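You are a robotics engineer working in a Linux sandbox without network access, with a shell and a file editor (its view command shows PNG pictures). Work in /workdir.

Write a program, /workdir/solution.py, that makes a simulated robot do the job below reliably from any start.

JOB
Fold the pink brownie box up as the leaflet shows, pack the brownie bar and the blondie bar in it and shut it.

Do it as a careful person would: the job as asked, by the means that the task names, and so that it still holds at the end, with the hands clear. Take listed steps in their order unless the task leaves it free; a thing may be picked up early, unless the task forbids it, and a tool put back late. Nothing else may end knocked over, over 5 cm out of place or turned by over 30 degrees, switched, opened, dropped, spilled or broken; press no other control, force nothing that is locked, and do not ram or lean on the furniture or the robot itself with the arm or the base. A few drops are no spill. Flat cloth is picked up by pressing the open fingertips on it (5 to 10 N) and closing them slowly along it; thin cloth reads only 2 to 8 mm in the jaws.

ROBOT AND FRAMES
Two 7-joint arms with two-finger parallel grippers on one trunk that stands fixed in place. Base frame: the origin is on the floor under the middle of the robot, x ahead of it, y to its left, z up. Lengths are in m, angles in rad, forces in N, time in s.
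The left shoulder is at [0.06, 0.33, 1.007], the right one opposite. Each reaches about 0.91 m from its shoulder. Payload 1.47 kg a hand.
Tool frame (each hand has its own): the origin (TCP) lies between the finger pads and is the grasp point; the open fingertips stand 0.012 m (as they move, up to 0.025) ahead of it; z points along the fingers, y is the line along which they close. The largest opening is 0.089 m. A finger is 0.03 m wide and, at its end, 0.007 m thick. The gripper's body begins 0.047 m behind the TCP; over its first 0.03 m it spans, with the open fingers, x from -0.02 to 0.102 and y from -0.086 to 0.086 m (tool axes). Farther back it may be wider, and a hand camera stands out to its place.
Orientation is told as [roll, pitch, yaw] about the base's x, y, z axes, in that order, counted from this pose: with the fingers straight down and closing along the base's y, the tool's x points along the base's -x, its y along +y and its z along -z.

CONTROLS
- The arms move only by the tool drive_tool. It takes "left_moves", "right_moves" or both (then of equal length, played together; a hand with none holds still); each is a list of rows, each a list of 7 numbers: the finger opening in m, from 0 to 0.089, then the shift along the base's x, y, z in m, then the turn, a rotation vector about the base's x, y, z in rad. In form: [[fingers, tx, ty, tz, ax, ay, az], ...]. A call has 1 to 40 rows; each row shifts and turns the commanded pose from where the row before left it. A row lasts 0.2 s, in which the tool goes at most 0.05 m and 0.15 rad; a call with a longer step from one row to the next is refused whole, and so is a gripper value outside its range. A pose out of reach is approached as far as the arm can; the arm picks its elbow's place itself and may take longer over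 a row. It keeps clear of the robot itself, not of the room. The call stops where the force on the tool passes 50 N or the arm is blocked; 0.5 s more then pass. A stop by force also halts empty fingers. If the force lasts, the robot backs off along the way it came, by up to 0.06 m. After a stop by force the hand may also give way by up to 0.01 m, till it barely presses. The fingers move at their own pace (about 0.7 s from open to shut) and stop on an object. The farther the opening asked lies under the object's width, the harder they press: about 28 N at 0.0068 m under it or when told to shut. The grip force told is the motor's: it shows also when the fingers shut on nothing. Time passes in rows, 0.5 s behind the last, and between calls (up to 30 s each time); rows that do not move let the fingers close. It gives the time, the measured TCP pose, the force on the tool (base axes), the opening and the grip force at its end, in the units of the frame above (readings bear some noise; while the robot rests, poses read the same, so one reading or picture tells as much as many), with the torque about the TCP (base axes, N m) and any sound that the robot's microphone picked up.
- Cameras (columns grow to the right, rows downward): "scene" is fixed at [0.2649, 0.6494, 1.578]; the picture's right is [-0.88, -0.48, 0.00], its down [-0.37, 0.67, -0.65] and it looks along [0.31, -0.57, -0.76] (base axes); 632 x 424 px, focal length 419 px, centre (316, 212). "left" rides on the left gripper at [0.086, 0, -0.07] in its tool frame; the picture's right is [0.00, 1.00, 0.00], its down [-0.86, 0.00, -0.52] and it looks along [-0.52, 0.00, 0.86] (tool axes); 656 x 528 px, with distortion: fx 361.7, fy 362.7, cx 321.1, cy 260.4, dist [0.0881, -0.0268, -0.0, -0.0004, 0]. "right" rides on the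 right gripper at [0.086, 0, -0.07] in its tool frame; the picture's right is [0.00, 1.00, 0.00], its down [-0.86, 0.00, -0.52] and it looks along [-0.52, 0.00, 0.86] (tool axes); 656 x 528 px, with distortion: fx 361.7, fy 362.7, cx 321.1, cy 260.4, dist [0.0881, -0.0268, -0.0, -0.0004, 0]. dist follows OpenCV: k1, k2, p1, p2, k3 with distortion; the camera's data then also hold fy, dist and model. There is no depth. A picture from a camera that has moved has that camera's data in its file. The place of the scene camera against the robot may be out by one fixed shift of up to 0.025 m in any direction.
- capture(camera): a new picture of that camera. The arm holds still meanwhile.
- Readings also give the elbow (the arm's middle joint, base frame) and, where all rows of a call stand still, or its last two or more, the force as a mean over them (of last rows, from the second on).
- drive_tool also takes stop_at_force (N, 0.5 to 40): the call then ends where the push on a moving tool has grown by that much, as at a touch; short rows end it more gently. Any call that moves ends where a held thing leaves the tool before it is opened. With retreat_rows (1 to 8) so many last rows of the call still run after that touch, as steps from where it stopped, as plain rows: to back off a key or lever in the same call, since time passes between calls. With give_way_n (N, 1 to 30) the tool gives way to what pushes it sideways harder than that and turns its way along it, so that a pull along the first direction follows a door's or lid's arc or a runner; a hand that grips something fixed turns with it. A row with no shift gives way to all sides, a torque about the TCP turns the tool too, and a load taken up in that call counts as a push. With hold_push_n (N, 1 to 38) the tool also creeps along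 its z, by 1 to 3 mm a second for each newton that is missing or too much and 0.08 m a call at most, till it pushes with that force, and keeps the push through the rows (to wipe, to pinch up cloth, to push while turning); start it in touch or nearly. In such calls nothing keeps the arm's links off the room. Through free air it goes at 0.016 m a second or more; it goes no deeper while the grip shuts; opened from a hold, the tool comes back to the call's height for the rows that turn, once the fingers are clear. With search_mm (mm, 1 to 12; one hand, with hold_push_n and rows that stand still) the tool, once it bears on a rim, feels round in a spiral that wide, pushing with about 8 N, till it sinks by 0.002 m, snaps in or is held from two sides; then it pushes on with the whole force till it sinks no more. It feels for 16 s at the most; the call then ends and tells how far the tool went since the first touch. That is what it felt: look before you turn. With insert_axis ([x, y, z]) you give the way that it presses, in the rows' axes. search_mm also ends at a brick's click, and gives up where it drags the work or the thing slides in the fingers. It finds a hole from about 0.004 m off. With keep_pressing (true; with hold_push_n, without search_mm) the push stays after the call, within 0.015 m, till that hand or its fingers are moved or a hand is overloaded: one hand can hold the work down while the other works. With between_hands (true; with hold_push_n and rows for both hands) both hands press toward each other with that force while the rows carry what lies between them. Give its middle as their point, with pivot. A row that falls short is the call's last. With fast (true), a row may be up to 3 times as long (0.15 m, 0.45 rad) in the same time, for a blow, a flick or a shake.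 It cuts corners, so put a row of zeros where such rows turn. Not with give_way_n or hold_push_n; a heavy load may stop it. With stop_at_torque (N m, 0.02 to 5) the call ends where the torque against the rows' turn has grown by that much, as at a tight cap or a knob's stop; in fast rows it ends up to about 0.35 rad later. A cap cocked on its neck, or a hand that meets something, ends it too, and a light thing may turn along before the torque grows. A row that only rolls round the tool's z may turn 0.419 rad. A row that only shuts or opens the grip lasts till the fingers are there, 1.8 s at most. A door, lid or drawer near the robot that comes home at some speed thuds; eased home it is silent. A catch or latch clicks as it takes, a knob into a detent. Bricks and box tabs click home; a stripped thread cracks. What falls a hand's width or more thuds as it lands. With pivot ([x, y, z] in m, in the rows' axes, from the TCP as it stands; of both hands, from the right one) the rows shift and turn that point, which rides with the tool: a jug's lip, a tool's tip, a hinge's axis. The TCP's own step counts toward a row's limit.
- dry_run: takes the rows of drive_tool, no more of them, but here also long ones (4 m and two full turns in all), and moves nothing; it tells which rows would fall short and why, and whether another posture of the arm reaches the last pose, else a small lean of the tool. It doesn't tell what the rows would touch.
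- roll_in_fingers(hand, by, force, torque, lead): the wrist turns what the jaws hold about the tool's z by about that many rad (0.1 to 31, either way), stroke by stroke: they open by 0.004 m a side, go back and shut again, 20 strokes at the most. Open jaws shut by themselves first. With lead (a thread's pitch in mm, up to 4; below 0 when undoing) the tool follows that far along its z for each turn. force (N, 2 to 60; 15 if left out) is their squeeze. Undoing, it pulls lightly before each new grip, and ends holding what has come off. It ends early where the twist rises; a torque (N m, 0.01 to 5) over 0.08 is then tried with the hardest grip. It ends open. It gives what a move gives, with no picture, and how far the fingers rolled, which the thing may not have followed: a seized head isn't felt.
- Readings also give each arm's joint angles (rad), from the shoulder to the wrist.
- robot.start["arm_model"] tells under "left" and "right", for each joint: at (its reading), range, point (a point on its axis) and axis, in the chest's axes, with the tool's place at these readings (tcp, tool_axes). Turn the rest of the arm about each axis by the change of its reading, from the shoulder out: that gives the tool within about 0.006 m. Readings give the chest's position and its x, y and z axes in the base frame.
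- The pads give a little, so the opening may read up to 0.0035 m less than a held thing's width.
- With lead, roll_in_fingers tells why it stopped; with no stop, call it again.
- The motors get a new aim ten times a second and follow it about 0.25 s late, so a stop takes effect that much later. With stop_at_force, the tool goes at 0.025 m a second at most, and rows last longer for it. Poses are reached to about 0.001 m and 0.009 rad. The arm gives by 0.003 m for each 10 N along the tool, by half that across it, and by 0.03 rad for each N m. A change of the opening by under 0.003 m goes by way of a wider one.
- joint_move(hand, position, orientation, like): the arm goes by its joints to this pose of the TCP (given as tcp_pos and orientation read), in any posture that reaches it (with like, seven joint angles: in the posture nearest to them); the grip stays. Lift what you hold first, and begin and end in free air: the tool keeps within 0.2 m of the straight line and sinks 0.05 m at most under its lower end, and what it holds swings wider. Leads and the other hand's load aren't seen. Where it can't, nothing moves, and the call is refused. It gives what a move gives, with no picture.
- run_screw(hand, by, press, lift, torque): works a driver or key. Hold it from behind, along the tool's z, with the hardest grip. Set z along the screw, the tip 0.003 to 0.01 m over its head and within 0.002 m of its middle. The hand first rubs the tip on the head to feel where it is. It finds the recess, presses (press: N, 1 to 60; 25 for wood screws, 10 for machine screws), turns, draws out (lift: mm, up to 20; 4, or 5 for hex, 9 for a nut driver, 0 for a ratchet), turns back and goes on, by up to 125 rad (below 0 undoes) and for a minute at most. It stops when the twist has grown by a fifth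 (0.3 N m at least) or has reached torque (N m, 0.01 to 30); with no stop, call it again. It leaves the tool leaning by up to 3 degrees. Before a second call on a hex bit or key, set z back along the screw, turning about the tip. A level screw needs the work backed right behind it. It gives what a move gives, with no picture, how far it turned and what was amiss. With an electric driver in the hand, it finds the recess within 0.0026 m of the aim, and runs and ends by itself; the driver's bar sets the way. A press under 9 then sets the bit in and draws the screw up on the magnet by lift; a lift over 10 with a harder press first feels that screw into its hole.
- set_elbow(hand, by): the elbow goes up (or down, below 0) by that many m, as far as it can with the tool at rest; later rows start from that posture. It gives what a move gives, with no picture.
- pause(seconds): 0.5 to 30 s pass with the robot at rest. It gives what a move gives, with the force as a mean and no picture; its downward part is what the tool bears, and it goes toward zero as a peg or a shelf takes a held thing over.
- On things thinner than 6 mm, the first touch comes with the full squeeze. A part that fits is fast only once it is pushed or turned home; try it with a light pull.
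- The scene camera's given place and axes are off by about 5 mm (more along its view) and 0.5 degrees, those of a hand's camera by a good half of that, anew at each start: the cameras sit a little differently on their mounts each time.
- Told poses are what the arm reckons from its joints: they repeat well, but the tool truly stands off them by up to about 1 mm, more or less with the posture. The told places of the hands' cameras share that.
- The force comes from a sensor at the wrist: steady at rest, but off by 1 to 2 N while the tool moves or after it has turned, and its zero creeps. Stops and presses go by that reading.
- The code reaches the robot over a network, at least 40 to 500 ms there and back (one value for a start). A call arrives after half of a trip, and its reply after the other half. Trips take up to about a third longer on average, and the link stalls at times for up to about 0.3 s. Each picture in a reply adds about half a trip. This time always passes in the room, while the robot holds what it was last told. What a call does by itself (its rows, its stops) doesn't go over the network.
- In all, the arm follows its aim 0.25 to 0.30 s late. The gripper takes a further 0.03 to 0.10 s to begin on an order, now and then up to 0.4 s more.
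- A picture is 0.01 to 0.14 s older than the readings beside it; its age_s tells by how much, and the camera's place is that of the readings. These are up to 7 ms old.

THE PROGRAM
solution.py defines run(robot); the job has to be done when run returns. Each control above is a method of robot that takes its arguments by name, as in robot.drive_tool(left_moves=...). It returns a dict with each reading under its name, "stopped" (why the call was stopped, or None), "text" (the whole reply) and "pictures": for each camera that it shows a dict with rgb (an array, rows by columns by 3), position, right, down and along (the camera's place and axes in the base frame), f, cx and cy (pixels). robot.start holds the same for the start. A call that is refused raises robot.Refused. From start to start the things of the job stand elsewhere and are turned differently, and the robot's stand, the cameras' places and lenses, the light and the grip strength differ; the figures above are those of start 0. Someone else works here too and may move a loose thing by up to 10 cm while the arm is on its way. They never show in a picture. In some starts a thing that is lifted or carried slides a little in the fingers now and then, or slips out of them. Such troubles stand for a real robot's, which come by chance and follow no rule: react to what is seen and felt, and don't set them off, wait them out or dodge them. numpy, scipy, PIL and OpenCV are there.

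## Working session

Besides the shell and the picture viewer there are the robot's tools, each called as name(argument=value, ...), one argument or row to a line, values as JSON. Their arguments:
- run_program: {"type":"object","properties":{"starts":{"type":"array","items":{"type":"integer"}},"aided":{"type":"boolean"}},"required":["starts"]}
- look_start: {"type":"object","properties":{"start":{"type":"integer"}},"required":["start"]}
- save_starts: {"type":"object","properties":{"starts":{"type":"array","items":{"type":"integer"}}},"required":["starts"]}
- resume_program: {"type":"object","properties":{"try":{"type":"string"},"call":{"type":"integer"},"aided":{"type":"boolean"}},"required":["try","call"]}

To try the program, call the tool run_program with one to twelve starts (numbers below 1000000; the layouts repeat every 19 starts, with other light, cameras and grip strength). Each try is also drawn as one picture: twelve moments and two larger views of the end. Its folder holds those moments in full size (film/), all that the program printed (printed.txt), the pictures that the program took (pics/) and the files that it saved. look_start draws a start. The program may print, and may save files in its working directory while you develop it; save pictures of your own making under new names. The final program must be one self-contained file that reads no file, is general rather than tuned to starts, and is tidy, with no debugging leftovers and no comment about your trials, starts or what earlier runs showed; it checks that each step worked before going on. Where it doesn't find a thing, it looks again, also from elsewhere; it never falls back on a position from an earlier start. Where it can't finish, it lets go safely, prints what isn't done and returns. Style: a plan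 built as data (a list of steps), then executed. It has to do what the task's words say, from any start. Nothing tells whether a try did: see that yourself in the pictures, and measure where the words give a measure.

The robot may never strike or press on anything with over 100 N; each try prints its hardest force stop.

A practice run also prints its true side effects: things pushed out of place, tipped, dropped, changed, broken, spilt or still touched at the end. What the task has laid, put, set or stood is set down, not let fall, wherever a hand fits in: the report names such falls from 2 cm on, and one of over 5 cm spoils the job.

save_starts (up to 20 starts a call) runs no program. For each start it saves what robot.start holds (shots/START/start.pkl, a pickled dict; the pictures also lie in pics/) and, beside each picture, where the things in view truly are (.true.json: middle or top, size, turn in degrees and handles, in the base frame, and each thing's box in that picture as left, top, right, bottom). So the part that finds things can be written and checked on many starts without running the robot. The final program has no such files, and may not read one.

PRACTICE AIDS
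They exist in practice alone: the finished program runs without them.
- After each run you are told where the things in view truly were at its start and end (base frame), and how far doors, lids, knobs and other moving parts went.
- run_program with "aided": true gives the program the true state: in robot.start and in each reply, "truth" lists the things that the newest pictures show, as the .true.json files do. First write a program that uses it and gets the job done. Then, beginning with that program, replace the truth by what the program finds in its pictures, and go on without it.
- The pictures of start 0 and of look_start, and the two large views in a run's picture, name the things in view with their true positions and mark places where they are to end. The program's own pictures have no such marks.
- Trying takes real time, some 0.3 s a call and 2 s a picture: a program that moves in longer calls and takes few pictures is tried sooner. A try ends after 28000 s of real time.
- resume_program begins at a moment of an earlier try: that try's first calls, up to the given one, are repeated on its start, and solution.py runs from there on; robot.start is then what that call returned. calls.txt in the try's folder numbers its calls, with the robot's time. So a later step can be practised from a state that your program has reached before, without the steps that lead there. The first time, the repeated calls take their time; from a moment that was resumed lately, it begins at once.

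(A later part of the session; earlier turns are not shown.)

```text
truly, at the end (base frame, m): pink brownie box middle [0.495, 0.094, 0.785], turned -3.0 degrees; pink brownie box inside top [0.495, 0.096, 0.787], turned -3.0 degrees; pink brownie box wall top middle [0.491, 0.016, 0.833], turned to 87.2 degrees (shut 90.0, open 0.0); pink brownie box front wall middle [0.491, 0.012, 0.809], turned to 89.4 degrees (shut 90.0, open 0.0); pink brownie box inner wall middle [0.491, 0.019, 0.81], turned to 91.9 degrees (shut 90.0, open 0.0); pink brownie box left front ear middle [0.443, 0.018, 0.809], turned to 89.6 degrees (shut 90.0, open 0.0); pink brownie box lid flap middle [0.491, 0.023, 0.81], turned to 91.0 degrees (shut 90.0, open 0.0); pink brownie box lid middle [0.495, 0.099, 0.831], turned to 90.7 degrees (shut 90.0, open 0.0); pink brownie box left lid wing middle [0.422, 0.1, 0.813], turned to 87.7 degrees (shut 90.0, open 0.0); pink brownie box left side middle [0.418, 0.098, 0.809], turned to 89.3 degrees (shut 90.0, open 0.0); pink brownie box right lid wing middle [0.567, 0.092, 0.813], turned to 87.7 degrees (shut 90.0, open 0.0); pink brownie box right side middle [0.571, 0.09, 0.809], turned to 89.3 degrees (shut 90.0, open 0.0); pink brownie box back wall middle [0.499, 0.175, 0.809], turned to 90.5 degrees (shut 90.0, open 0.0); serving slab middle [0.627, -0.104, 0.787], turned -81.0 degrees
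truly, parts that move: pink brownie box left side turns from 90 (shut) to 0 (open) degrees: -0 at the start, -0 to 131.4 on the way, 89.3 at the end; pink brownie box left front ear turns from 90 (shut) to 0 (open) degrees: -0 at the start, -0 to 161.8 on the way, 89.6 at the end; pink brownie box left back ear turns from 90 (shut) to 0 (open) degrees: 0 at the start, 0 to 161.5 on the way, 92.2 at the end; pink brownie box front wall turns from 90 (shut) to 0 (open) degrees: -0 at the start, -0.1 to 90.5 on the way, 89.4 at the end; pink brownie box back wall turns from 90 (shut) to 0 (open) degrees: -0 at the start, -0.1 to 90.6 on the way, 90.5 at the end; pink brownie box wall top turns from 90 (shut) to 0 (open) degrees: -0 at the start, -0 to 98.1 on the way, 87.2 at the end; pink brownie box inner wall turns from 90 (shut) to 0 (open) degrees: 0 at the start, 0 to 110.3 on the way, 91.9 at the end; pink brownie box left lid wing turns from 90 (shut) to 0 (open) degrees: 0 at the start, 0 to 105.8 on the way, 87.7 at the end
The box is folded, packed and shut.

start 95: the program ran to its end; ended at 509 s after 281 calls; force stops 0; side effects: none; picture: runs/082_start95/film.png
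truly, at the start (base frame, m): pink brownie box middle [0.536, 0.169, 0.785], turned -7.0 degrees; brownie bar middle [0.742, -0.132, 0.8], turned 88.0 degrees; pink brownie box inside top [0.537, 0.171, 0.787], turned -7.0 degrees; blondie bar middle [0.652, -0.13, 0.8], turned 88.0 degrees; pink brownie box left side middle [0.437, 0.182, 0.785], turned to -0.0 degrees (shut 90.0, open 0.0); pink brownie box left back ear middle [0.45, 0.286, 0.785], turned to 0.0 degrees (shut 90.0, open 0.0); pink brownie box left front ear middle [0.423, 0.075, 0.785], turned to -0.0 degrees (shut 90.0, open 0.0); pink brownie box back wall middle [0.55, 0.274, 0.785], turned to -0.0 degrees (shut 90.0, open 0.0); pink brownie box front wall middle [0.523, 0.064, 0.785], turned to -0.0 degrees (shut 90.0, open 0.0); pink brownie box wall top middle [0.52, 0.037, 0.785], turned to -0.0 degrees (shut 90.0, open 0.0); pink brownie box left lid wing middle [0.473, 0.388, 0.785], turned to 0.0 degrees (shut 90.0, open 0.0); pink brownie box inner wall middle [0.516, 0.01, 0.785], turned to 0.0 degrees (shut 90.0, open 0.0); pink brownie box right side middle [0.636, 0.157, 0.785], turned to -0.0 degrees (shut 90.0, open 0.0); pink brownie box lid middle [0.562, 0.374, 0.785], turned to 0.0 degrees (shut 90.0, open 0.0); pink brownie box right back ear middle [0.649, 0.261, 0.785], turned to 0.0 degrees (shut 90.0, open 0.0); pink brownie box right front ear middle [0.623, 0.05, 0.785], turned to -0.0 degrees (shut 90.0, open 0.0)
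truly, at the end (base frame, m): pink brownie box middle [0.494, 0.094, 0.785], turned -2.0 degrees; pink brownie box inside top [0.495, 0.096, 0.787], turned -2.0 degrees; pink brownie box wall top middle [0.491, 0.015, 0.833], turned to 92.0 degrees (shut 90.0, open 0.0); pink brownie box front wall middle [0.491, 0.012, 0.809], turned to 89.4 degrees (shut 90.0, open 0.0); pink brownie box left front ear middle [0.444, 0.017, 0.809], turned to 89.6 degrees (shut 90.0, open 0.0); pink brownie box inner wall middle [0.492, 0.019, 0.809], turned to 87.2 degrees (shut 90.0, open 0.0); pink brownie box lid flap middle [0.492, 0.022, 0.81], turned to 89.5 degrees (shut 90.0, open 0.0); pink brownie box lid middle [0.495, 0.098, 0.831], turned to 90.8 degrees (shut 90.0, open 0.0); pink brownie box left lid wing middle [0.422, 0.099, 0.813], turned to 87.7 degrees (shut 90.0, open 0.0); pink brownie box left side middle [0.418, 0.097, 0.809], turned to 89.4 degrees (shut 90.0, open 0.0); pink brownie box right lid wing middle [0.567, 0.093, 0.813], turned to 87.7 degrees (shut 90.0, open 0.0); pink brownie box right side middle [0.571, 0.091, 0.809], turned to 89.4 degrees (shut 90.0, open 0.0); pink brownie box back wall middle [0.498, 0.175, 0.809], turned to 90.5 degrees (shut 90.0, open 0.0); serving slab middle [0.697, -0.131, 0.787], turned 88.0 degrees
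truly, parts that move: pink brownie box left side turns from 90 (shut) to 0 (open) degrees: -0 at the start, -0 to 132.7 on the way, 89.4 at the end; pink brownie box left back ear turns from 90 (shut) to 0 (open) degrees: 0 at the start, 0 to 161.7 on the way, 92.2 at the end; pink brownie box left front ear turns from 90 (shut) to 0 (open) degrees: -0 at the start, -0.1 to 161.8 on the way, 89.6 at the end; pink brownie box back wall turns from 90 (shut) to 0 (open) degrees: -0 at the start, -0.1 to 90.6 on the way, 90.5 at the end; pink brownie box front wall turns from 90 (shut) to 0 (open) degrees: -0 at the start, -0.1 to 90.6 on the way, 89.4 at the end; pink brownie box wall top turns from 90 (shut) to 0 (open) degrees: -0 at the start, -0 to 98.3 on the way, 92 at the end; pink brownie box left lid wing turns from 90 (shut) to 0 (open) degrees: 0 at the start, 0 to 106.1 on the way, 87.7 at the end; pink brownie box inner wall turns from 90 (shut) to 0 (open) degrees: 0 at the start, 0 to 107.3 on the way, 87.2 at the end
The box is folded, packed and shut.

start 97: the program ran to its end; ended at 542 s after 271 calls; force stops 0; side effects: none; picture: runs/082_start97/film.png
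truly, at the start (base frame, m): pink brownie box middle [0.529, 0.132, 0.785], turned -9.0 degrees; brownie bar middle [0.595, -0.222, 0.8], turned -74.0 degrees; pink brownie box inside top [0.529, 0.134, 0.787], turned -9.0 degrees; blondie bar middle [0.681, -0.198, 0.8], turned -74.0 degrees; pink brownie box left side middle [0.429, 0.147, 0.785], turned to -0.0 degrees (shut 90.0, open 0.0); pink brownie box left front ear middle [0.414, 0.041, 0.785], turned to -0.0 degrees (shut 90.0, open 0.0); pink brownie box front wall middle [0.513, 0.028, 0.785], turned to -0.0 degrees (shut 90.0, open 0.0); pink brownie box left back ear middle [0.445, 0.251, 0.785], turned to 0.0 degrees (shut 90.0, open 0.0); pink brownie box wall top middle [0.509, 0.001, 0.785], turned to -0.0 degrees (shut 90.0, open 0.0); serving slab middle [0.638, -0.21, 0.787], turned -74.0 degrees; pink brownie box back wall middle [0.545, 0.237, 0.785], turned to -0.0 degrees (shut 90.0, open 0.0); pink brownie box inner wall middle [0.505, -0.026, 0.785], turned to 0.0 degrees (shut 90.0, open 0.0); pink brownie box right side middle [0.629, 0.117, 0.785], turned to -0.0 degrees (shut 90.0, open 0.0); pink brownie box right front ear middle [0.612, 0.011, 0.785], turned to -0.0 degrees (shut 90.0, open 0.0); pink brownie box right back ear middle [0.644, 0.221, 0.785], turned to 0.0 degrees (shut 90.0, open 0.0); pink brownie box left lid wing middle [0.471, 0.353, 0.785], turned to 0.0 degrees (shut 90.0, open 0.0)
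truly, at the end (base frame, m): pink brownie box middle [0.495, 0.093, 0.785], turned -4.0 degrees; pink brownie box inside top [0.495, 0.094, 0.787], turned -4.0 degrees; pink brownie box wall top middle [0.49, 0.014, 0.833], turned to 88.2 degrees (shut 90.0, open 0.0); pink brownie box front wall middle [0.49, 0.011, 0.809], turned to 89.4 degrees (shut 90.0, open 0.0); pink brownie box lid flap middle [0.49, 0.021, 0.811], turned to 90.0 degrees (shut 90.0, open 0.0); pink brownie box inner wall middle [0.49, 0.018, 0.81], turned to 91.0 degrees (shut 90.0, open 0.0); pink brownie box left front ear middle [0.443, 0.018, 0.809], turned to 89.6 degrees (shut 90.0, open 0.0); pink brownie box lid middle [0.496, 0.097, 0.832], turned to 90.3 degrees (shut 90.0, open 0.0); pink brownie box left lid wing middle [0.423, 0.099, 0.813], turned to 87.7 degrees (shut 90.0, open 0.0); pink brownie box left side middle [0.419, 0.098, 0.809], turned to 89.2 degrees (shut 90.0, open 0.0); pink brownie box right lid wing middle [0.568, 0.089, 0.813], turned to 87.7 degrees (shut 90.0, open 0.0); pink brownie box right side middle [0.572, 0.087, 0.809], turned to 89.2 degrees (shut 90.0, open 0.0); pink brownie box back wall middle [0.501, 0.174, 0.809], turned to 90.5 degrees (shut 90.0, open 0.0); serving slab middle [0.638, -0.21, 0.787], turned -74.0 degrees; leaflet middle [0.895, 0.02, 0.916], turned -82.0 degrees
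truly, parts that move: pink brownie box left side turns from 90 (shut) to 0 (open) degrees: -0 at the start, -0 to 134.5 on the way, 89.2 at the end; pink brownie box left front ear turns from 90 (shut) to 0 (open) degrees: -0 at the start, -0.7 to 158.9 on the way, 89.6 at the end; pink brownie box front wall turns from 90 (shut) to 0 (open) degrees: -0 at the start, -0 to 90.6 on the way, 89.4 at the end; pink brownie box left back ear turns from 90 (shut) to 0 (open) degrees: 0 at the start, -0.6 to 157.8 on the way, 90.5 at the end; pink brownie box wall top turns from 90 (shut) to 0 (open) degrees: -0 at the start, -0 to 98.4 on the way, 88.2 at the end; pink brownie box back wall turns from 90 (shut) to 0 (open) degrees: -0 at the start, -0.1 to 90.6 on the way, 90.5 at the end; pink brownie box inner wall turns from 90 (shut) to 0 (open) degrees: 0 at the start, 0 to 109.7 on the way, 91 at the end; pink brownie box right side turns from 90 (shut) to 0 (open) degrees: -0 at the start, -0 to 133.6 on the way, 89.2 at the end
The box is folded, packed and shut.

start 99: the program ran to its end; ended at 509 s after 282 calls; force stops 0; side effects: bake brownie broken; picture: runs/082_start99/film.png
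truly, at the start (base frame, m): pink brownie box middle [0.489, 0.17, 0.785], turned 35.0 degrees; brownie bar middle [0.477, -0.096, 0.8], turned -85.0 degrees; pink brownie box inside top [0.488, 0.171, 0.787], turned 35.0 degrees; blondie bar middle [0.567, -0.088, 0.8], turned -85.0 degrees; pink brownie box back wall middle [0.429, 0.256, 0.785], turned to -0.0 degrees (shut 90.0, open 0.0); pink brownie box left side middle [0.407, 0.112, 0.785], turned to 0.0 degrees (shut 90.0, open 0.0); pink brownie box left back ear middle [0.346, 0.198, 0.785], turned to 0.0 degrees (shut 90.0, open 0.0); pink brownie box right side middle [0.572, 0.227, 0.785], turned to -0.0 degrees (shut 90.0, open 0.0); pink brownie box right back ear middle [0.511, 0.313, 0.785], turned to 0.0 degrees (shut 90.0, open 0.0); pink brownie box front wall middle [0.55, 0.083, 0.785], turned to -0.0 degrees (shut 90.0, open 0.0); pink brownie box lid middle [0.371, 0.339, 0.785], turned to -0.0 degrees (shut 90.0, open 0.0); pink brownie box left front ear middle [0.468, 0.024, 0.785], turned to -0.0 degrees (shut 90.0, open 0.0); serving slab middle [0.522, -0.092, 0.787], turned -85.0 degrees; pink brownie box left lid wing middle [0.295, 0.289, 0.785], turned to 0.0 degrees (shut 90.0, open 0.0); pink brownie box wall top middle [0.565, 0.06, 0.785], turned to -0.0 degrees (shut 90.0, open 0.0); pink brownie box right lid wing middle [0.443, 0.393, 0.785], turned to 0.0 degrees (shut 90.0, open 0.0)
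truly, at the end (base frame, m): pink brownie box middle [0.503, 0.095, 0.785], turned -1.0 degrees; pink brownie box inside top [0.503, 0.097, 0.787], turned -1.0 degrees; pink brownie box wall top middle [0.501, 0.017, 0.833], turned to 88.4 degrees (shut 90.0, open 0.0); pink brownie box front wall middle [0.501, 0.014, 0.809], turned to 89.4 degrees (shut 90.0, open 0.0); pink brownie box lid flap middle [0.501, 0.024, 0.812], turned to 90.2 degrees (shut 90.0, open 0.0); pink brownie box left front ear middle [0.453, 0.018, 0.809], turned to 89.6 degrees (shut 90.0, open 0.0); pink brownie box inner wall middle [0.501, 0.021, 0.81], turned to 90.7 degrees (shut 90.0, open 0.0); pink brownie box lid middle [0.503, 0.1, 0.832], turned to 90.1 degrees (shut 90.0, open 0.0); serving slab middle [0.522, -0.092, 0.787], turned -85.0 degrees; pink brownie box left lid wing middle [0.43, 0.099, 0.814], turned to 87.7 degrees (shut 90.0, open 0.0); pink brownie box left side middle [0.426, 0.097, 0.809], turned to 89.2 degrees (shut 90.0, open 0.0); pink brownie box right lid wing middle [0.575, 0.095, 0.814], turned to 87.7 degrees (shut 90.0, open 0.0); pink brownie box right side middle [0.579, 0.093, 0.809], turned to 89.2 degrees (shut 90.0, open 0.0); pink brownie box back wall middle [0.505, 0.177, 0.809], turned to 90.5 degrees (shut 90.0, open 0.0); leaflet middle [0.887, 0.039, 0.916], turned -94.0 degrees
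truly, parts that move: pink brownie box back wall turns from 90 (shut) to 0 (open) degrees: -0 at the start, -0.1 to 90.5 on the way, 90.5 at the end; pink brownie box left side turns from 90 (shut) to 0 (open) degrees: 0 at the start, 0 to 135 on the way, 89.2 at the end; pink brownie box left back ear turns from 90 (shut) to 0 (open) degrees: 0 at the start, -1.4 to 156.7 on the way, 90.1 at the end; pink brownie box right side turns from 90 (shut) to 0 (open) degrees: -0 at the start, -0 to 132.2 on the way, 89.2 at the end; pink brownie box right back ear turns from 90 (shut) to 0 (open) degrees: 0 at the start, 0 to 163.5 on the way, 93.3 at the end; pink brownie box front wall turns from 90 (shut) to 0 (open) degrees: -0 at the start, -0 to 90.5 on the way, 89.4 at the end; pink brownie box lid turns from 90 (shut) to 0 (open) degrees: -0 at the start, -1 to 90.1 on the way, 90.1 at the end; pink brownie box left front ear turns from 90 (shut) to 0 (open) degrees: -0 at the start, -1.5 to 155.5 on the way, 89.6 at the end
pack the brownie bar: the bar does not lie in the box
The box is folded, packed and shut.

start 123: the program ran to its end; ended at 557 s after 293 calls; force stops 1, the hardest at 50 N; side effects: none; picture: runs/082_start123/film.png
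truly, at the start (base frame, m): pink brownie box middle [0.369, 0.223, 0.785], turned 11.0 degrees; brownie bar middle [0.354, -0.059, 0.8], turned -77.0 degrees; pink brownie box inside top [0.369, 0.225, 0.787], turned 11.0 degrees; blondie bar middle [0.442, -0.039, 0.8], turned -77.0 degrees; pink brownie box right back ear middle [0.449, 0.345, 0.785], turned to 0.0 degrees (shut 90.0, open 0.0); pink brownie box back wall middle [0.35, 0.327, 0.785], turned to -0.0 degrees (shut 90.0, open 0.0); pink brownie box right lid wing middle [0.42, 0.446, 0.785], turned to 0.0 degrees (shut 90.0, open 0.0); pink brownie box lid middle [0.331, 0.426, 0.785], turned to 0.0 degrees (shut 90.0, open 0.0); pink brownie box right side middle [0.468, 0.242, 0.785], turned to -0.0 degrees (shut 90.0, open 0.0); serving slab middle [0.398, -0.049, 0.787], turned -77.0 degrees; pink brownie box left back ear middle [0.251, 0.308, 0.785], turned to 0.0 degrees (shut 90.0, open 0.0); pink brownie box left lid wing middle [0.242, 0.412, 0.785], turned to 0.0 degrees (shut 90.0, open 0.0); pink brownie box lid flap middle [0.314, 0.52, 0.785], turned to 0.0 degrees (shut 90.0, open 0.0); pink brownie box left side middle [0.27, 0.205, 0.785], turned to -0.0 degrees (shut 90.0, open 0.0); pink brownie box inner wall middle [0.399, 0.066, 0.785], turned to 0.0 degrees (shut 90.0, open 0.0); pink brownie box wall top middle [0.394, 0.092, 0.785], turned to -0.0 degrees (shut 90.0, open 0.0)
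truly, at the end (base frame, m): pink brownie box middle [0.479, 0.144, 0.785], turned -1.0 degrees; pink brownie box inside top [0.479, 0.146, 0.787], turned -1.0 degrees; pink brownie box wall top middle [0.477, 0.066, 0.833], turned to 89.5 degrees (shut 90.0, open 0.0); pink brownie box front wall middle [0.477, 0.063, 0.809], turned to 89.4 degrees (shut 90.0, open 0.0); pink brownie box left front ear middle [0.429, 0.067, 0.809], turned to 89.6 degrees (shut 90.0, open 0.0); pink brownie box lid flap middle [0.477, 0.073, 0.811], turned to 89.9 degrees (shut 90.0, open 0.0); pink brownie box inner wall middle [0.477, 0.07, 0.809], turned to 89.6 degrees (shut 90.0, open 0.0); pink brownie box lid middle [0.479, 0.149, 0.832], turned to 90.4 degrees (shut 90.0, open 0.0); serving slab middle [0.398, -0.049, 0.787], turned -77.0 degrees; pink brownie box left lid wing middle [0.406, 0.148, 0.813], turned to 87.7 degrees (shut 90.0, open 0.0); pink brownie box left side middle [0.402, 0.146, 0.809], turned to 89.3 degrees (shut 90.0, open 0.0); pink brownie box right lid wing middle [0.552, 0.144, 0.813], turned to 87.7 degrees (shut 90.0, open 0.0); pink brownie box right side middle [0.556, 0.143, 0.809], turned to 89.2 degrees (shut 90.0, open 0.0); pink brownie box back wall middle [0.481, 0.226, 0.809], turned to 90.5 degrees (shut 90.0, open 0.0); leaflet middle [0.764, 0.146, 0.916], turned -85.0 degrees
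truly, parts that move: pink brownie box right back ear turns from 90 (shut) to 0 (open) degrees: 0 at the start, -0.4 to 158.6 on the way, 90.4 at the end; pink brownie box back wall turns from 90 (shut) to 0 (open) degrees: -0 at the start, -0.1 to 90.6 on the way, 90.5 at the end; pink brownie box right lid wing turns from 90 (shut) to 0 (open) degrees: 0 at the start, 0 to 104.7 on the way, 87.7 at the end; pink brownie box lid turns from 90 (shut) to 0 (open) degrees: 0 at the start, -0.8 to 90.4 on the way, 90.4 at the end; pink brownie box right side turns from 90 (shut) to 0 (open) degrees: -0 at the start, -0 to 134.4 on the way, 89.2 at the end; pink brownie box left back ear turns from 90 (shut) to 0 (open) degrees: 0 at the start, -0.1 to 162.6 on the way, 92.9 at the end; pink brownie box left lid wing turns from 90 (shut) to 0 (open) degrees: 0 at the start, 0 to 106.3 on the way, 87.7 at the end; pink brownie box lid flap turns from 90 (shut) to 0 (open) degrees: 0 at the start, 0 to 153.5 on the way, 89.9 at the end
slide the blank to where both hands reach it: stopped in row 14 (left hand): the force on the tool passed its limit at 50 N (the readings are from after the stop); the commanded pose is now the measured one
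The box is folded, packed and shut.

start 124: the program ran to its end; ended at 595 s after 307 calls; force stops 0; side effects: none; picture: runs/082_start124/film.png
truly, at the start (base frame, m): pink brownie box middle [0.577, 0.105, 0.785], turned 26.0 degrees; brownie bar middle [0.671, -0.232, 0.8], turned 92.0 degrees; pink brownie box inside top [0.576, 0.107, 0.787], turned 26.0 degrees; blondie bar middle [0.581, -0.234, 0.8], turned 92.0 degrees; serving slab middle [0.626, -0.233, 0.787], turned 92.0 degrees; pink brownie box left back ear middle [0.441, 0.157, 0.785], turned to 0.0 degrees (shut 90.0, open 0.0); pink brownie box left side middle [0.486, 0.062, 0.785], turned to -0.0 degrees (shut 90.0, open 0.0); pink brownie box left front ear middle [0.533, -0.035, 0.785], turned to -0.0 degrees (shut 90.0, open 0.0); pink brownie box left lid wing middle [0.405, 0.255, 0.785], turned to 0.0 degrees (shut 90.0, open 0.0); pink brownie box back wall middle [0.531, 0.201, 0.785], turned to -0.0 degrees (shut 90.0, open 0.0); pink brownie box inner wall middle [0.646, -0.039, 0.785], turned to 0.0 degrees (shut 90.0, open 0.0); pink brownie box lid middle [0.488, 0.291, 0.785], turned to -0.0 degrees (shut 90.0, open 0.0); pink brownie box front wall middle [0.623, 0.01, 0.785], turned to -0.0 degrees (shut 90.0, open 0.0); pink brownie box wall top middle [0.634, -0.015, 0.785], turned to -0.0 degrees (shut 90.0, open 0.0); pink brownie box right back ear middle [0.622, 0.244, 0.785], turned to 0.0 degrees (shut 90.0, open 0.0); pink brownie box right side middle [0.668, 0.149, 0.785], turned to -0.0 degrees (shut 90.0, open 0.0)
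truly, at the end (base frame, m): pink brownie box middle [0.503, 0.092, 0.785], turned -2.0 degrees; pink brownie box inside top [0.503, 0.094, 0.787], turned -2.0 degrees; pink brownie box wall top middle [0.501, 0.014, 0.833], turned to 88.1 degrees (shut 90.0, open 0.0); pink brownie box front wall middle [0.5, 0.01, 0.809], turned to 89.4 degrees (shut 90.0, open 0.0); pink brownie box lid flap middle [0.501, 0.021, 0.812], turned to 90.2 degrees (shut 90.0, open 0.0); pink brownie box left front ear middle [0.453, 0.015, 0.809], turned to 89.6 degrees (shut 90.0, open 0.0); pink brownie box inner wall middle [0.501, 0.017, 0.81], turned to 91.0 degrees (shut 90.0, open 0.0); pink brownie box lid middle [0.503, 0.097, 0.832], turned to 90.1 degrees (shut 90.0, open 0.0); pink brownie box left lid wing middle [0.43, 0.096, 0.814], turned to 87.7 degrees (shut 90.0, open 0.0); pink brownie box left side middle [0.426, 0.094, 0.809], turned to 89.2 degrees (shut 90.0, open 0.0); pink brownie box right lid wing middle [0.575, 0.092, 0.814], turned to 87.7 degrees (shut 90.0, open 0.0); pink brownie box right side middle [0.579, 0.09, 0.809], turned to 89.2 degrees (shut 90.0, open 0.0); pink brownie box back wall middle [0.505, 0.173, 0.809], turned to 90.6 degrees (shut 90.0, open 0.0); serving slab middle [0.626, -0.233, 0.787], turned 92.0 degrees; leaflet middle [0.857, -0.043, 0.916], turned -94.0 degrees; bundled apron middle [0.568, 0.652, 0.844], turned -82.0 degrees
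truly, parts that move: pink brownie box left back ear turns from 90 (shut) to 0 (open) degrees: 0 at the start, 0 to 163.7 on the way, 93.5 at the end; pink brownie box left side turns from 90 (shut) to 0 (open) degrees: -0 at the start, -0 to 132.3 on the way, 89.2 at the end; pink brownie box left front ear turns from 90 (shut) to 0 (open) degrees: -0 at the start, -0 to 161.9 on the way, 89.6 at the end; pink brownie box left lid wing turns from 90 (shut) to 0 (open) degrees: 0 at the start, 0 to 106.1 on the way, 87.7 at the end; pink brownie box back wall turns from 90 (shut) to 0 (open) degrees: -0 at the start, -0.2 to 90.6 on the way, 90.6 at the end; pink brownie box inner wall turns from 90 (shut) to 0 (open) degrees: 0 at the start, 0 to 109.5 on the way, 91 at the end; pink brownie box lid turns from 90 (shut) to 0 (open) degrees: -0 at the start, -1 to 90.1 on the way, 90.1 at the end; pink brownie box front wall turns from 90 (shut) to 0 (open) degrees: -0 at the start, -0 to 90.6 on the way, 89.4 at the end
The box is folded, packed and shut.

start 126: the program ran to its end; ended at 618 s after 294 calls; force stops 2, the hardest at 50 N; side effects: none; picture: runs/082_start126/film.png
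truly, at the start (base frame, m): pink brownie box middle [0.383, 0.038, 0.785], turned -8.0 degrees; brownie bar middle [0.515, -0.253, 0.8], turned 84.0 degrees; pink brownie box inside top [0.383, 0.039, 0.787], turned -8.0 degrees; blondie bar middle [0.425, -0.243, 0.8], turned 84.0 degrees; serving slab middle [0.47, -0.248, 0.787], turned 84.0 degrees; pink brownie box inner wall middle [0.361, -0.121, 0.785], turned to 0.0 degrees (shut 90.0, open 0.0); pink brownie box back wall middle [0.398, 0.142, 0.785], turned to -0.0 degrees (shut 90.0, open 0.0); pink brownie box wall top middle [0.365, -0.094, 0.785], turned to -0.0 degrees (shut 90.0, open 0.0); pink brownie box left side middle [0.283, 0.052, 0.785], turned to -0.0 degrees (shut 90.0, open 0.0); pink brownie box right side middle [0.483, 0.023, 0.785], turned to -0.0 degrees (shut 90.0, open 0.0); pink brownie box right front ear middle [0.468, -0.083, 0.785], turned to -0.0 degrees (shut 90.0, open 0.0); pink brownie box left back ear middle [0.298, 0.156, 0.785], turned to 0.0 degrees (shut 90.0, open 0.0); pink brownie box right back ear middle [0.497, 0.128, 0.785], turned to 0.0 degrees (shut 90.0, open 0.0); pink brownie box front wall middle [0.368, -0.067, 0.785], turned to -0.0 degrees (shut 90.0, open 0.0); pink brownie box left front ear middle [0.269, -0.055, 0.785], turned to -0.0 degrees (shut 90.0, open 0.0); pink brownie box lid middle [0.412, 0.242, 0.785], turned to 0.0 degrees (shut 90.0, open 0.0)
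truly, at the end (base frame, m): pink brownie box middle [0.494, 0.096, 0.785], turned -2.0 degrees; pink brownie box inside top [0.494, 0.098, 0.787], turned -2.0 degrees; pink brownie box wall top middle [0.49, 0.017, 0.833], turned to 91.0 degrees (shut 90.0, open 0.0); pink brownie box front wall middle [0.49, 0.014, 0.809], turned to 89.4 degrees (shut 90.0, open 0.0); pink brownie box left front ear middle [0.443, 0.02, 0.809], turned to 89.6 degrees (shut 90.0, open 0.0); pink brownie box inner wall middle [0.49, 0.021, 0.809], turned to 88.1 degrees (shut 90.0, open 0.0); pink brownie box lid flap middle [0.491, 0.025, 0.808], turned to 89.5 degrees (shut 90.0, open 0.0); pink brownie box lid middle [0.494, 0.1, 0.83], turned to 91.4 degrees (shut 90.0, open 0.0); pink brownie box left lid wing middle [0.421, 0.101, 0.812], turned to 87.8 degrees (shut 90.0, open 0.0); pink brownie box left side middle [0.417, 0.099, 0.809], turned to 89.5 degrees (shut 90.0, open 0.0); pink brownie box right lid wing middle [0.566, 0.095, 0.812], turned to 87.7 degrees (shut 90.0, open 0.0); pink brownie box right side middle [0.57, 0.093, 0.809], turned to 89.5 degrees (shut 90.0, open 0.0); pink brownie box back wall middle [0.497, 0.177, 0.809], turned to 90.5 degrees (shut 90.0, open 0.0); serving slab middle [0.47, -0.248, 0.787], turned 84.0 degrees; leaflet middle [0.76, -0.084, 0.916], turned -80.0 degrees; bundled apron middle [0.418, 0.652, 0.844], turned -82.0 degrees
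truly, parts that move: pink brownie box inner wall turns from 90 (shut) to 0 (open) degrees: 0 at the start, 0 to 110.1 on the way, 88.1 at the end; pink brownie box back wall turns from 90 (shut) to 0 (open) degrees: -0 at the start, -0.1 to 90.6 on the way, 90.5 at the end; pink brownie box wall top turns from 90 (shut) to 0 (open) degrees: -0 at the start, -0 to 98 on the way, 91 at the end; pink brownie box left side turns from 90 (shut) to 0 (open) degrees: -0 at the start, -0 to 134.8 on the way, 89.5 at the end; pink brownie box right side turns from 90 (shut) to 0 (open) degrees: -0 at the start, -0 to 133.9 on the way, 89.5 at the end; pink brownie box right front ear turns from 90 (shut) to 0 (open) degrees: -0 at the start, -0.2 to 161.5 on the way, 89.6 at the end; pink brownie box left back ear turns from 90 (shut) to 0 (open) degrees: 0 at the start, -1.1 to 157.9 on the way, 90.4 at the end; pink brownie box right back ear turns from 90 (shut) to 0 (open) degrees: 0 at the start, -0.1 to 164.1 on the way, 93.8 at the end
slide the blank to where both hands reach it: stopped in row 3 (left hand): the force on the tool passed its limit at 50 N (the readings are from after the stop); the commanded pose is now the measured one
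slide the blank to where both hands reach it: stopped in row 4 (left hand): the force on the tool passed its limit at 50 N (the readings are from after the stop); the commanded pose is now the measured one
The box is folded, packed and shut.
```

```bash
cd /workdir; ls runs | tail -15; ls runs/082_start99; cat runs/082_start99/printed.txt; tail -120 runs/082_start99/calls.txt
```

```text
081_start86
081_start87
081_start88
082_start123
082_start124
082_start126
082_start89
082_start90
082_start91
082_start92
082_start93
082_start94
082_start95
082_start97
082_start99
calls.txt
film
film.png
pics
printed.txt
solution.py
pack the brownie bar: the bar does not lie in the box
The box is folded, packed and shut.
163 311.0 s capture
164 311.2 s capture
165 315.7 s drive_tool
166 317.9 s drive_tool
167 318.1 s capture
168 318.2 s capture
169 322.3 s drive_tool
170 326.0 s drive_tool
171 327.6 s drive_tool
172 327.8 s capture
173 328.0 s capture
174 330.5 s drive_tool
175 331.5 s drive_tool
176 336.0 s drive_tool
177 338.5 s drive_tool
178 338.6 s capture
179 338.8 s capture
180 341.1 s drive_tool
181 349.8 s drive_tool
182 352.4 s drive_tool
183 354.6 s drive_tool
184 354.8 s capture
185 354.9 s capture
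186 359.2 s drive_tool
187 359.3 s capture
188 359.5 s capture
189 361.6 s drive_tool
190 365.6 s drive_tool
191 367.7 s drive_tool
192 373.6 s drive_tool
193 375.8 s drive_tool
194 379.0 s drive_tool
195 379.8 s drive_tool
196 383.9 s drive_tool
197 389.4 s drive_tool
198 392.6 s drive_tool
199 392.8 s capture
200 392.9 s capture
201 396.9 s drive_tool
202 398.1 s joint_move
203 402.5 s drive_tool
204 402.6 s capture
205 402.8 s capture
206 404.8 s drive_tool
207 404.9 s capture
208 405.1 s capture
209 406.7 s drive_tool
210 409.1 s drive_tool
211 411.1 s drive_tool
212 411.2 s capture
213 411.4 s capture
214 415.4 s drive_tool
215 415.5 s capture
216 415.7 s capture
217 416.9 s drive_tool
218 418.4 s drive_tool
219 420.6 s drive_tool
220 423.9 s drive_tool
221 425.0 s joint_move
222 425.1 s capture
223 426.2 s drive_tool
224 427.3 s drive_tool
225 428.4 s drive_tool
226 429.8 s drive_tool
227 431.3 s drive_tool
228 432.4 s joint_move
229 432.5 s capture
230 432.7 s capture
231 435.5 s drive_tool
232 437.1 s drive_tool
233 437.2 s capture
234 438.6 s drive_tool
235 441.4 s drive_tool
236 441.5 s capture
237 441.7 s capture
238 443.5 s drive_tool
239 443.6 s capture
240 443.8 s capture
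241 445.4 s drive_tool
242 447.6 s drive_tool
243 449.5 s drive_tool
244 449.6 s capture
245 449.8 s capture
246 454.2 s drive_tool
247 454.3 s capture
248 454.5 s capture
249 455.8 s drive_tool
250 457.2 s drive_tool
251 459.5 s drive_tool
252 462.8 s drive_tool
253 462.9 s capture
254 465.7 s drive_tool
255 467.9 s drive_tool
256 468.2 s capture
257 468.4 s capture
258 470.5 s drive_tool
259 474.4 s drive_tool
260 476.4 s drive_tool
261 479.7 s drive_tool
262 479.8 s capture
263 480.0 s capture
264 482.9 s drive_tool
265 486.1 s drive_tool
266 487.5 s drive_tool
267 488.4 s drive_tool
268 488.5 s capture
269 488.7 s capture
270 493.7 s drive_tool
271 495.3 s drive_tool
272 496.8 s drive_tool
273 498.9 s drive_tool
274 499.7 s drive_tool
275 500.7 s drive_tool
276 501.6 s drive_tool
277 503.0 s drive_tool
278 504.7 s drive_tool
279 506.0 s joint_move
280 508.7 s drive_tool
281 508.8 s capture
282 509.1 s capture
```

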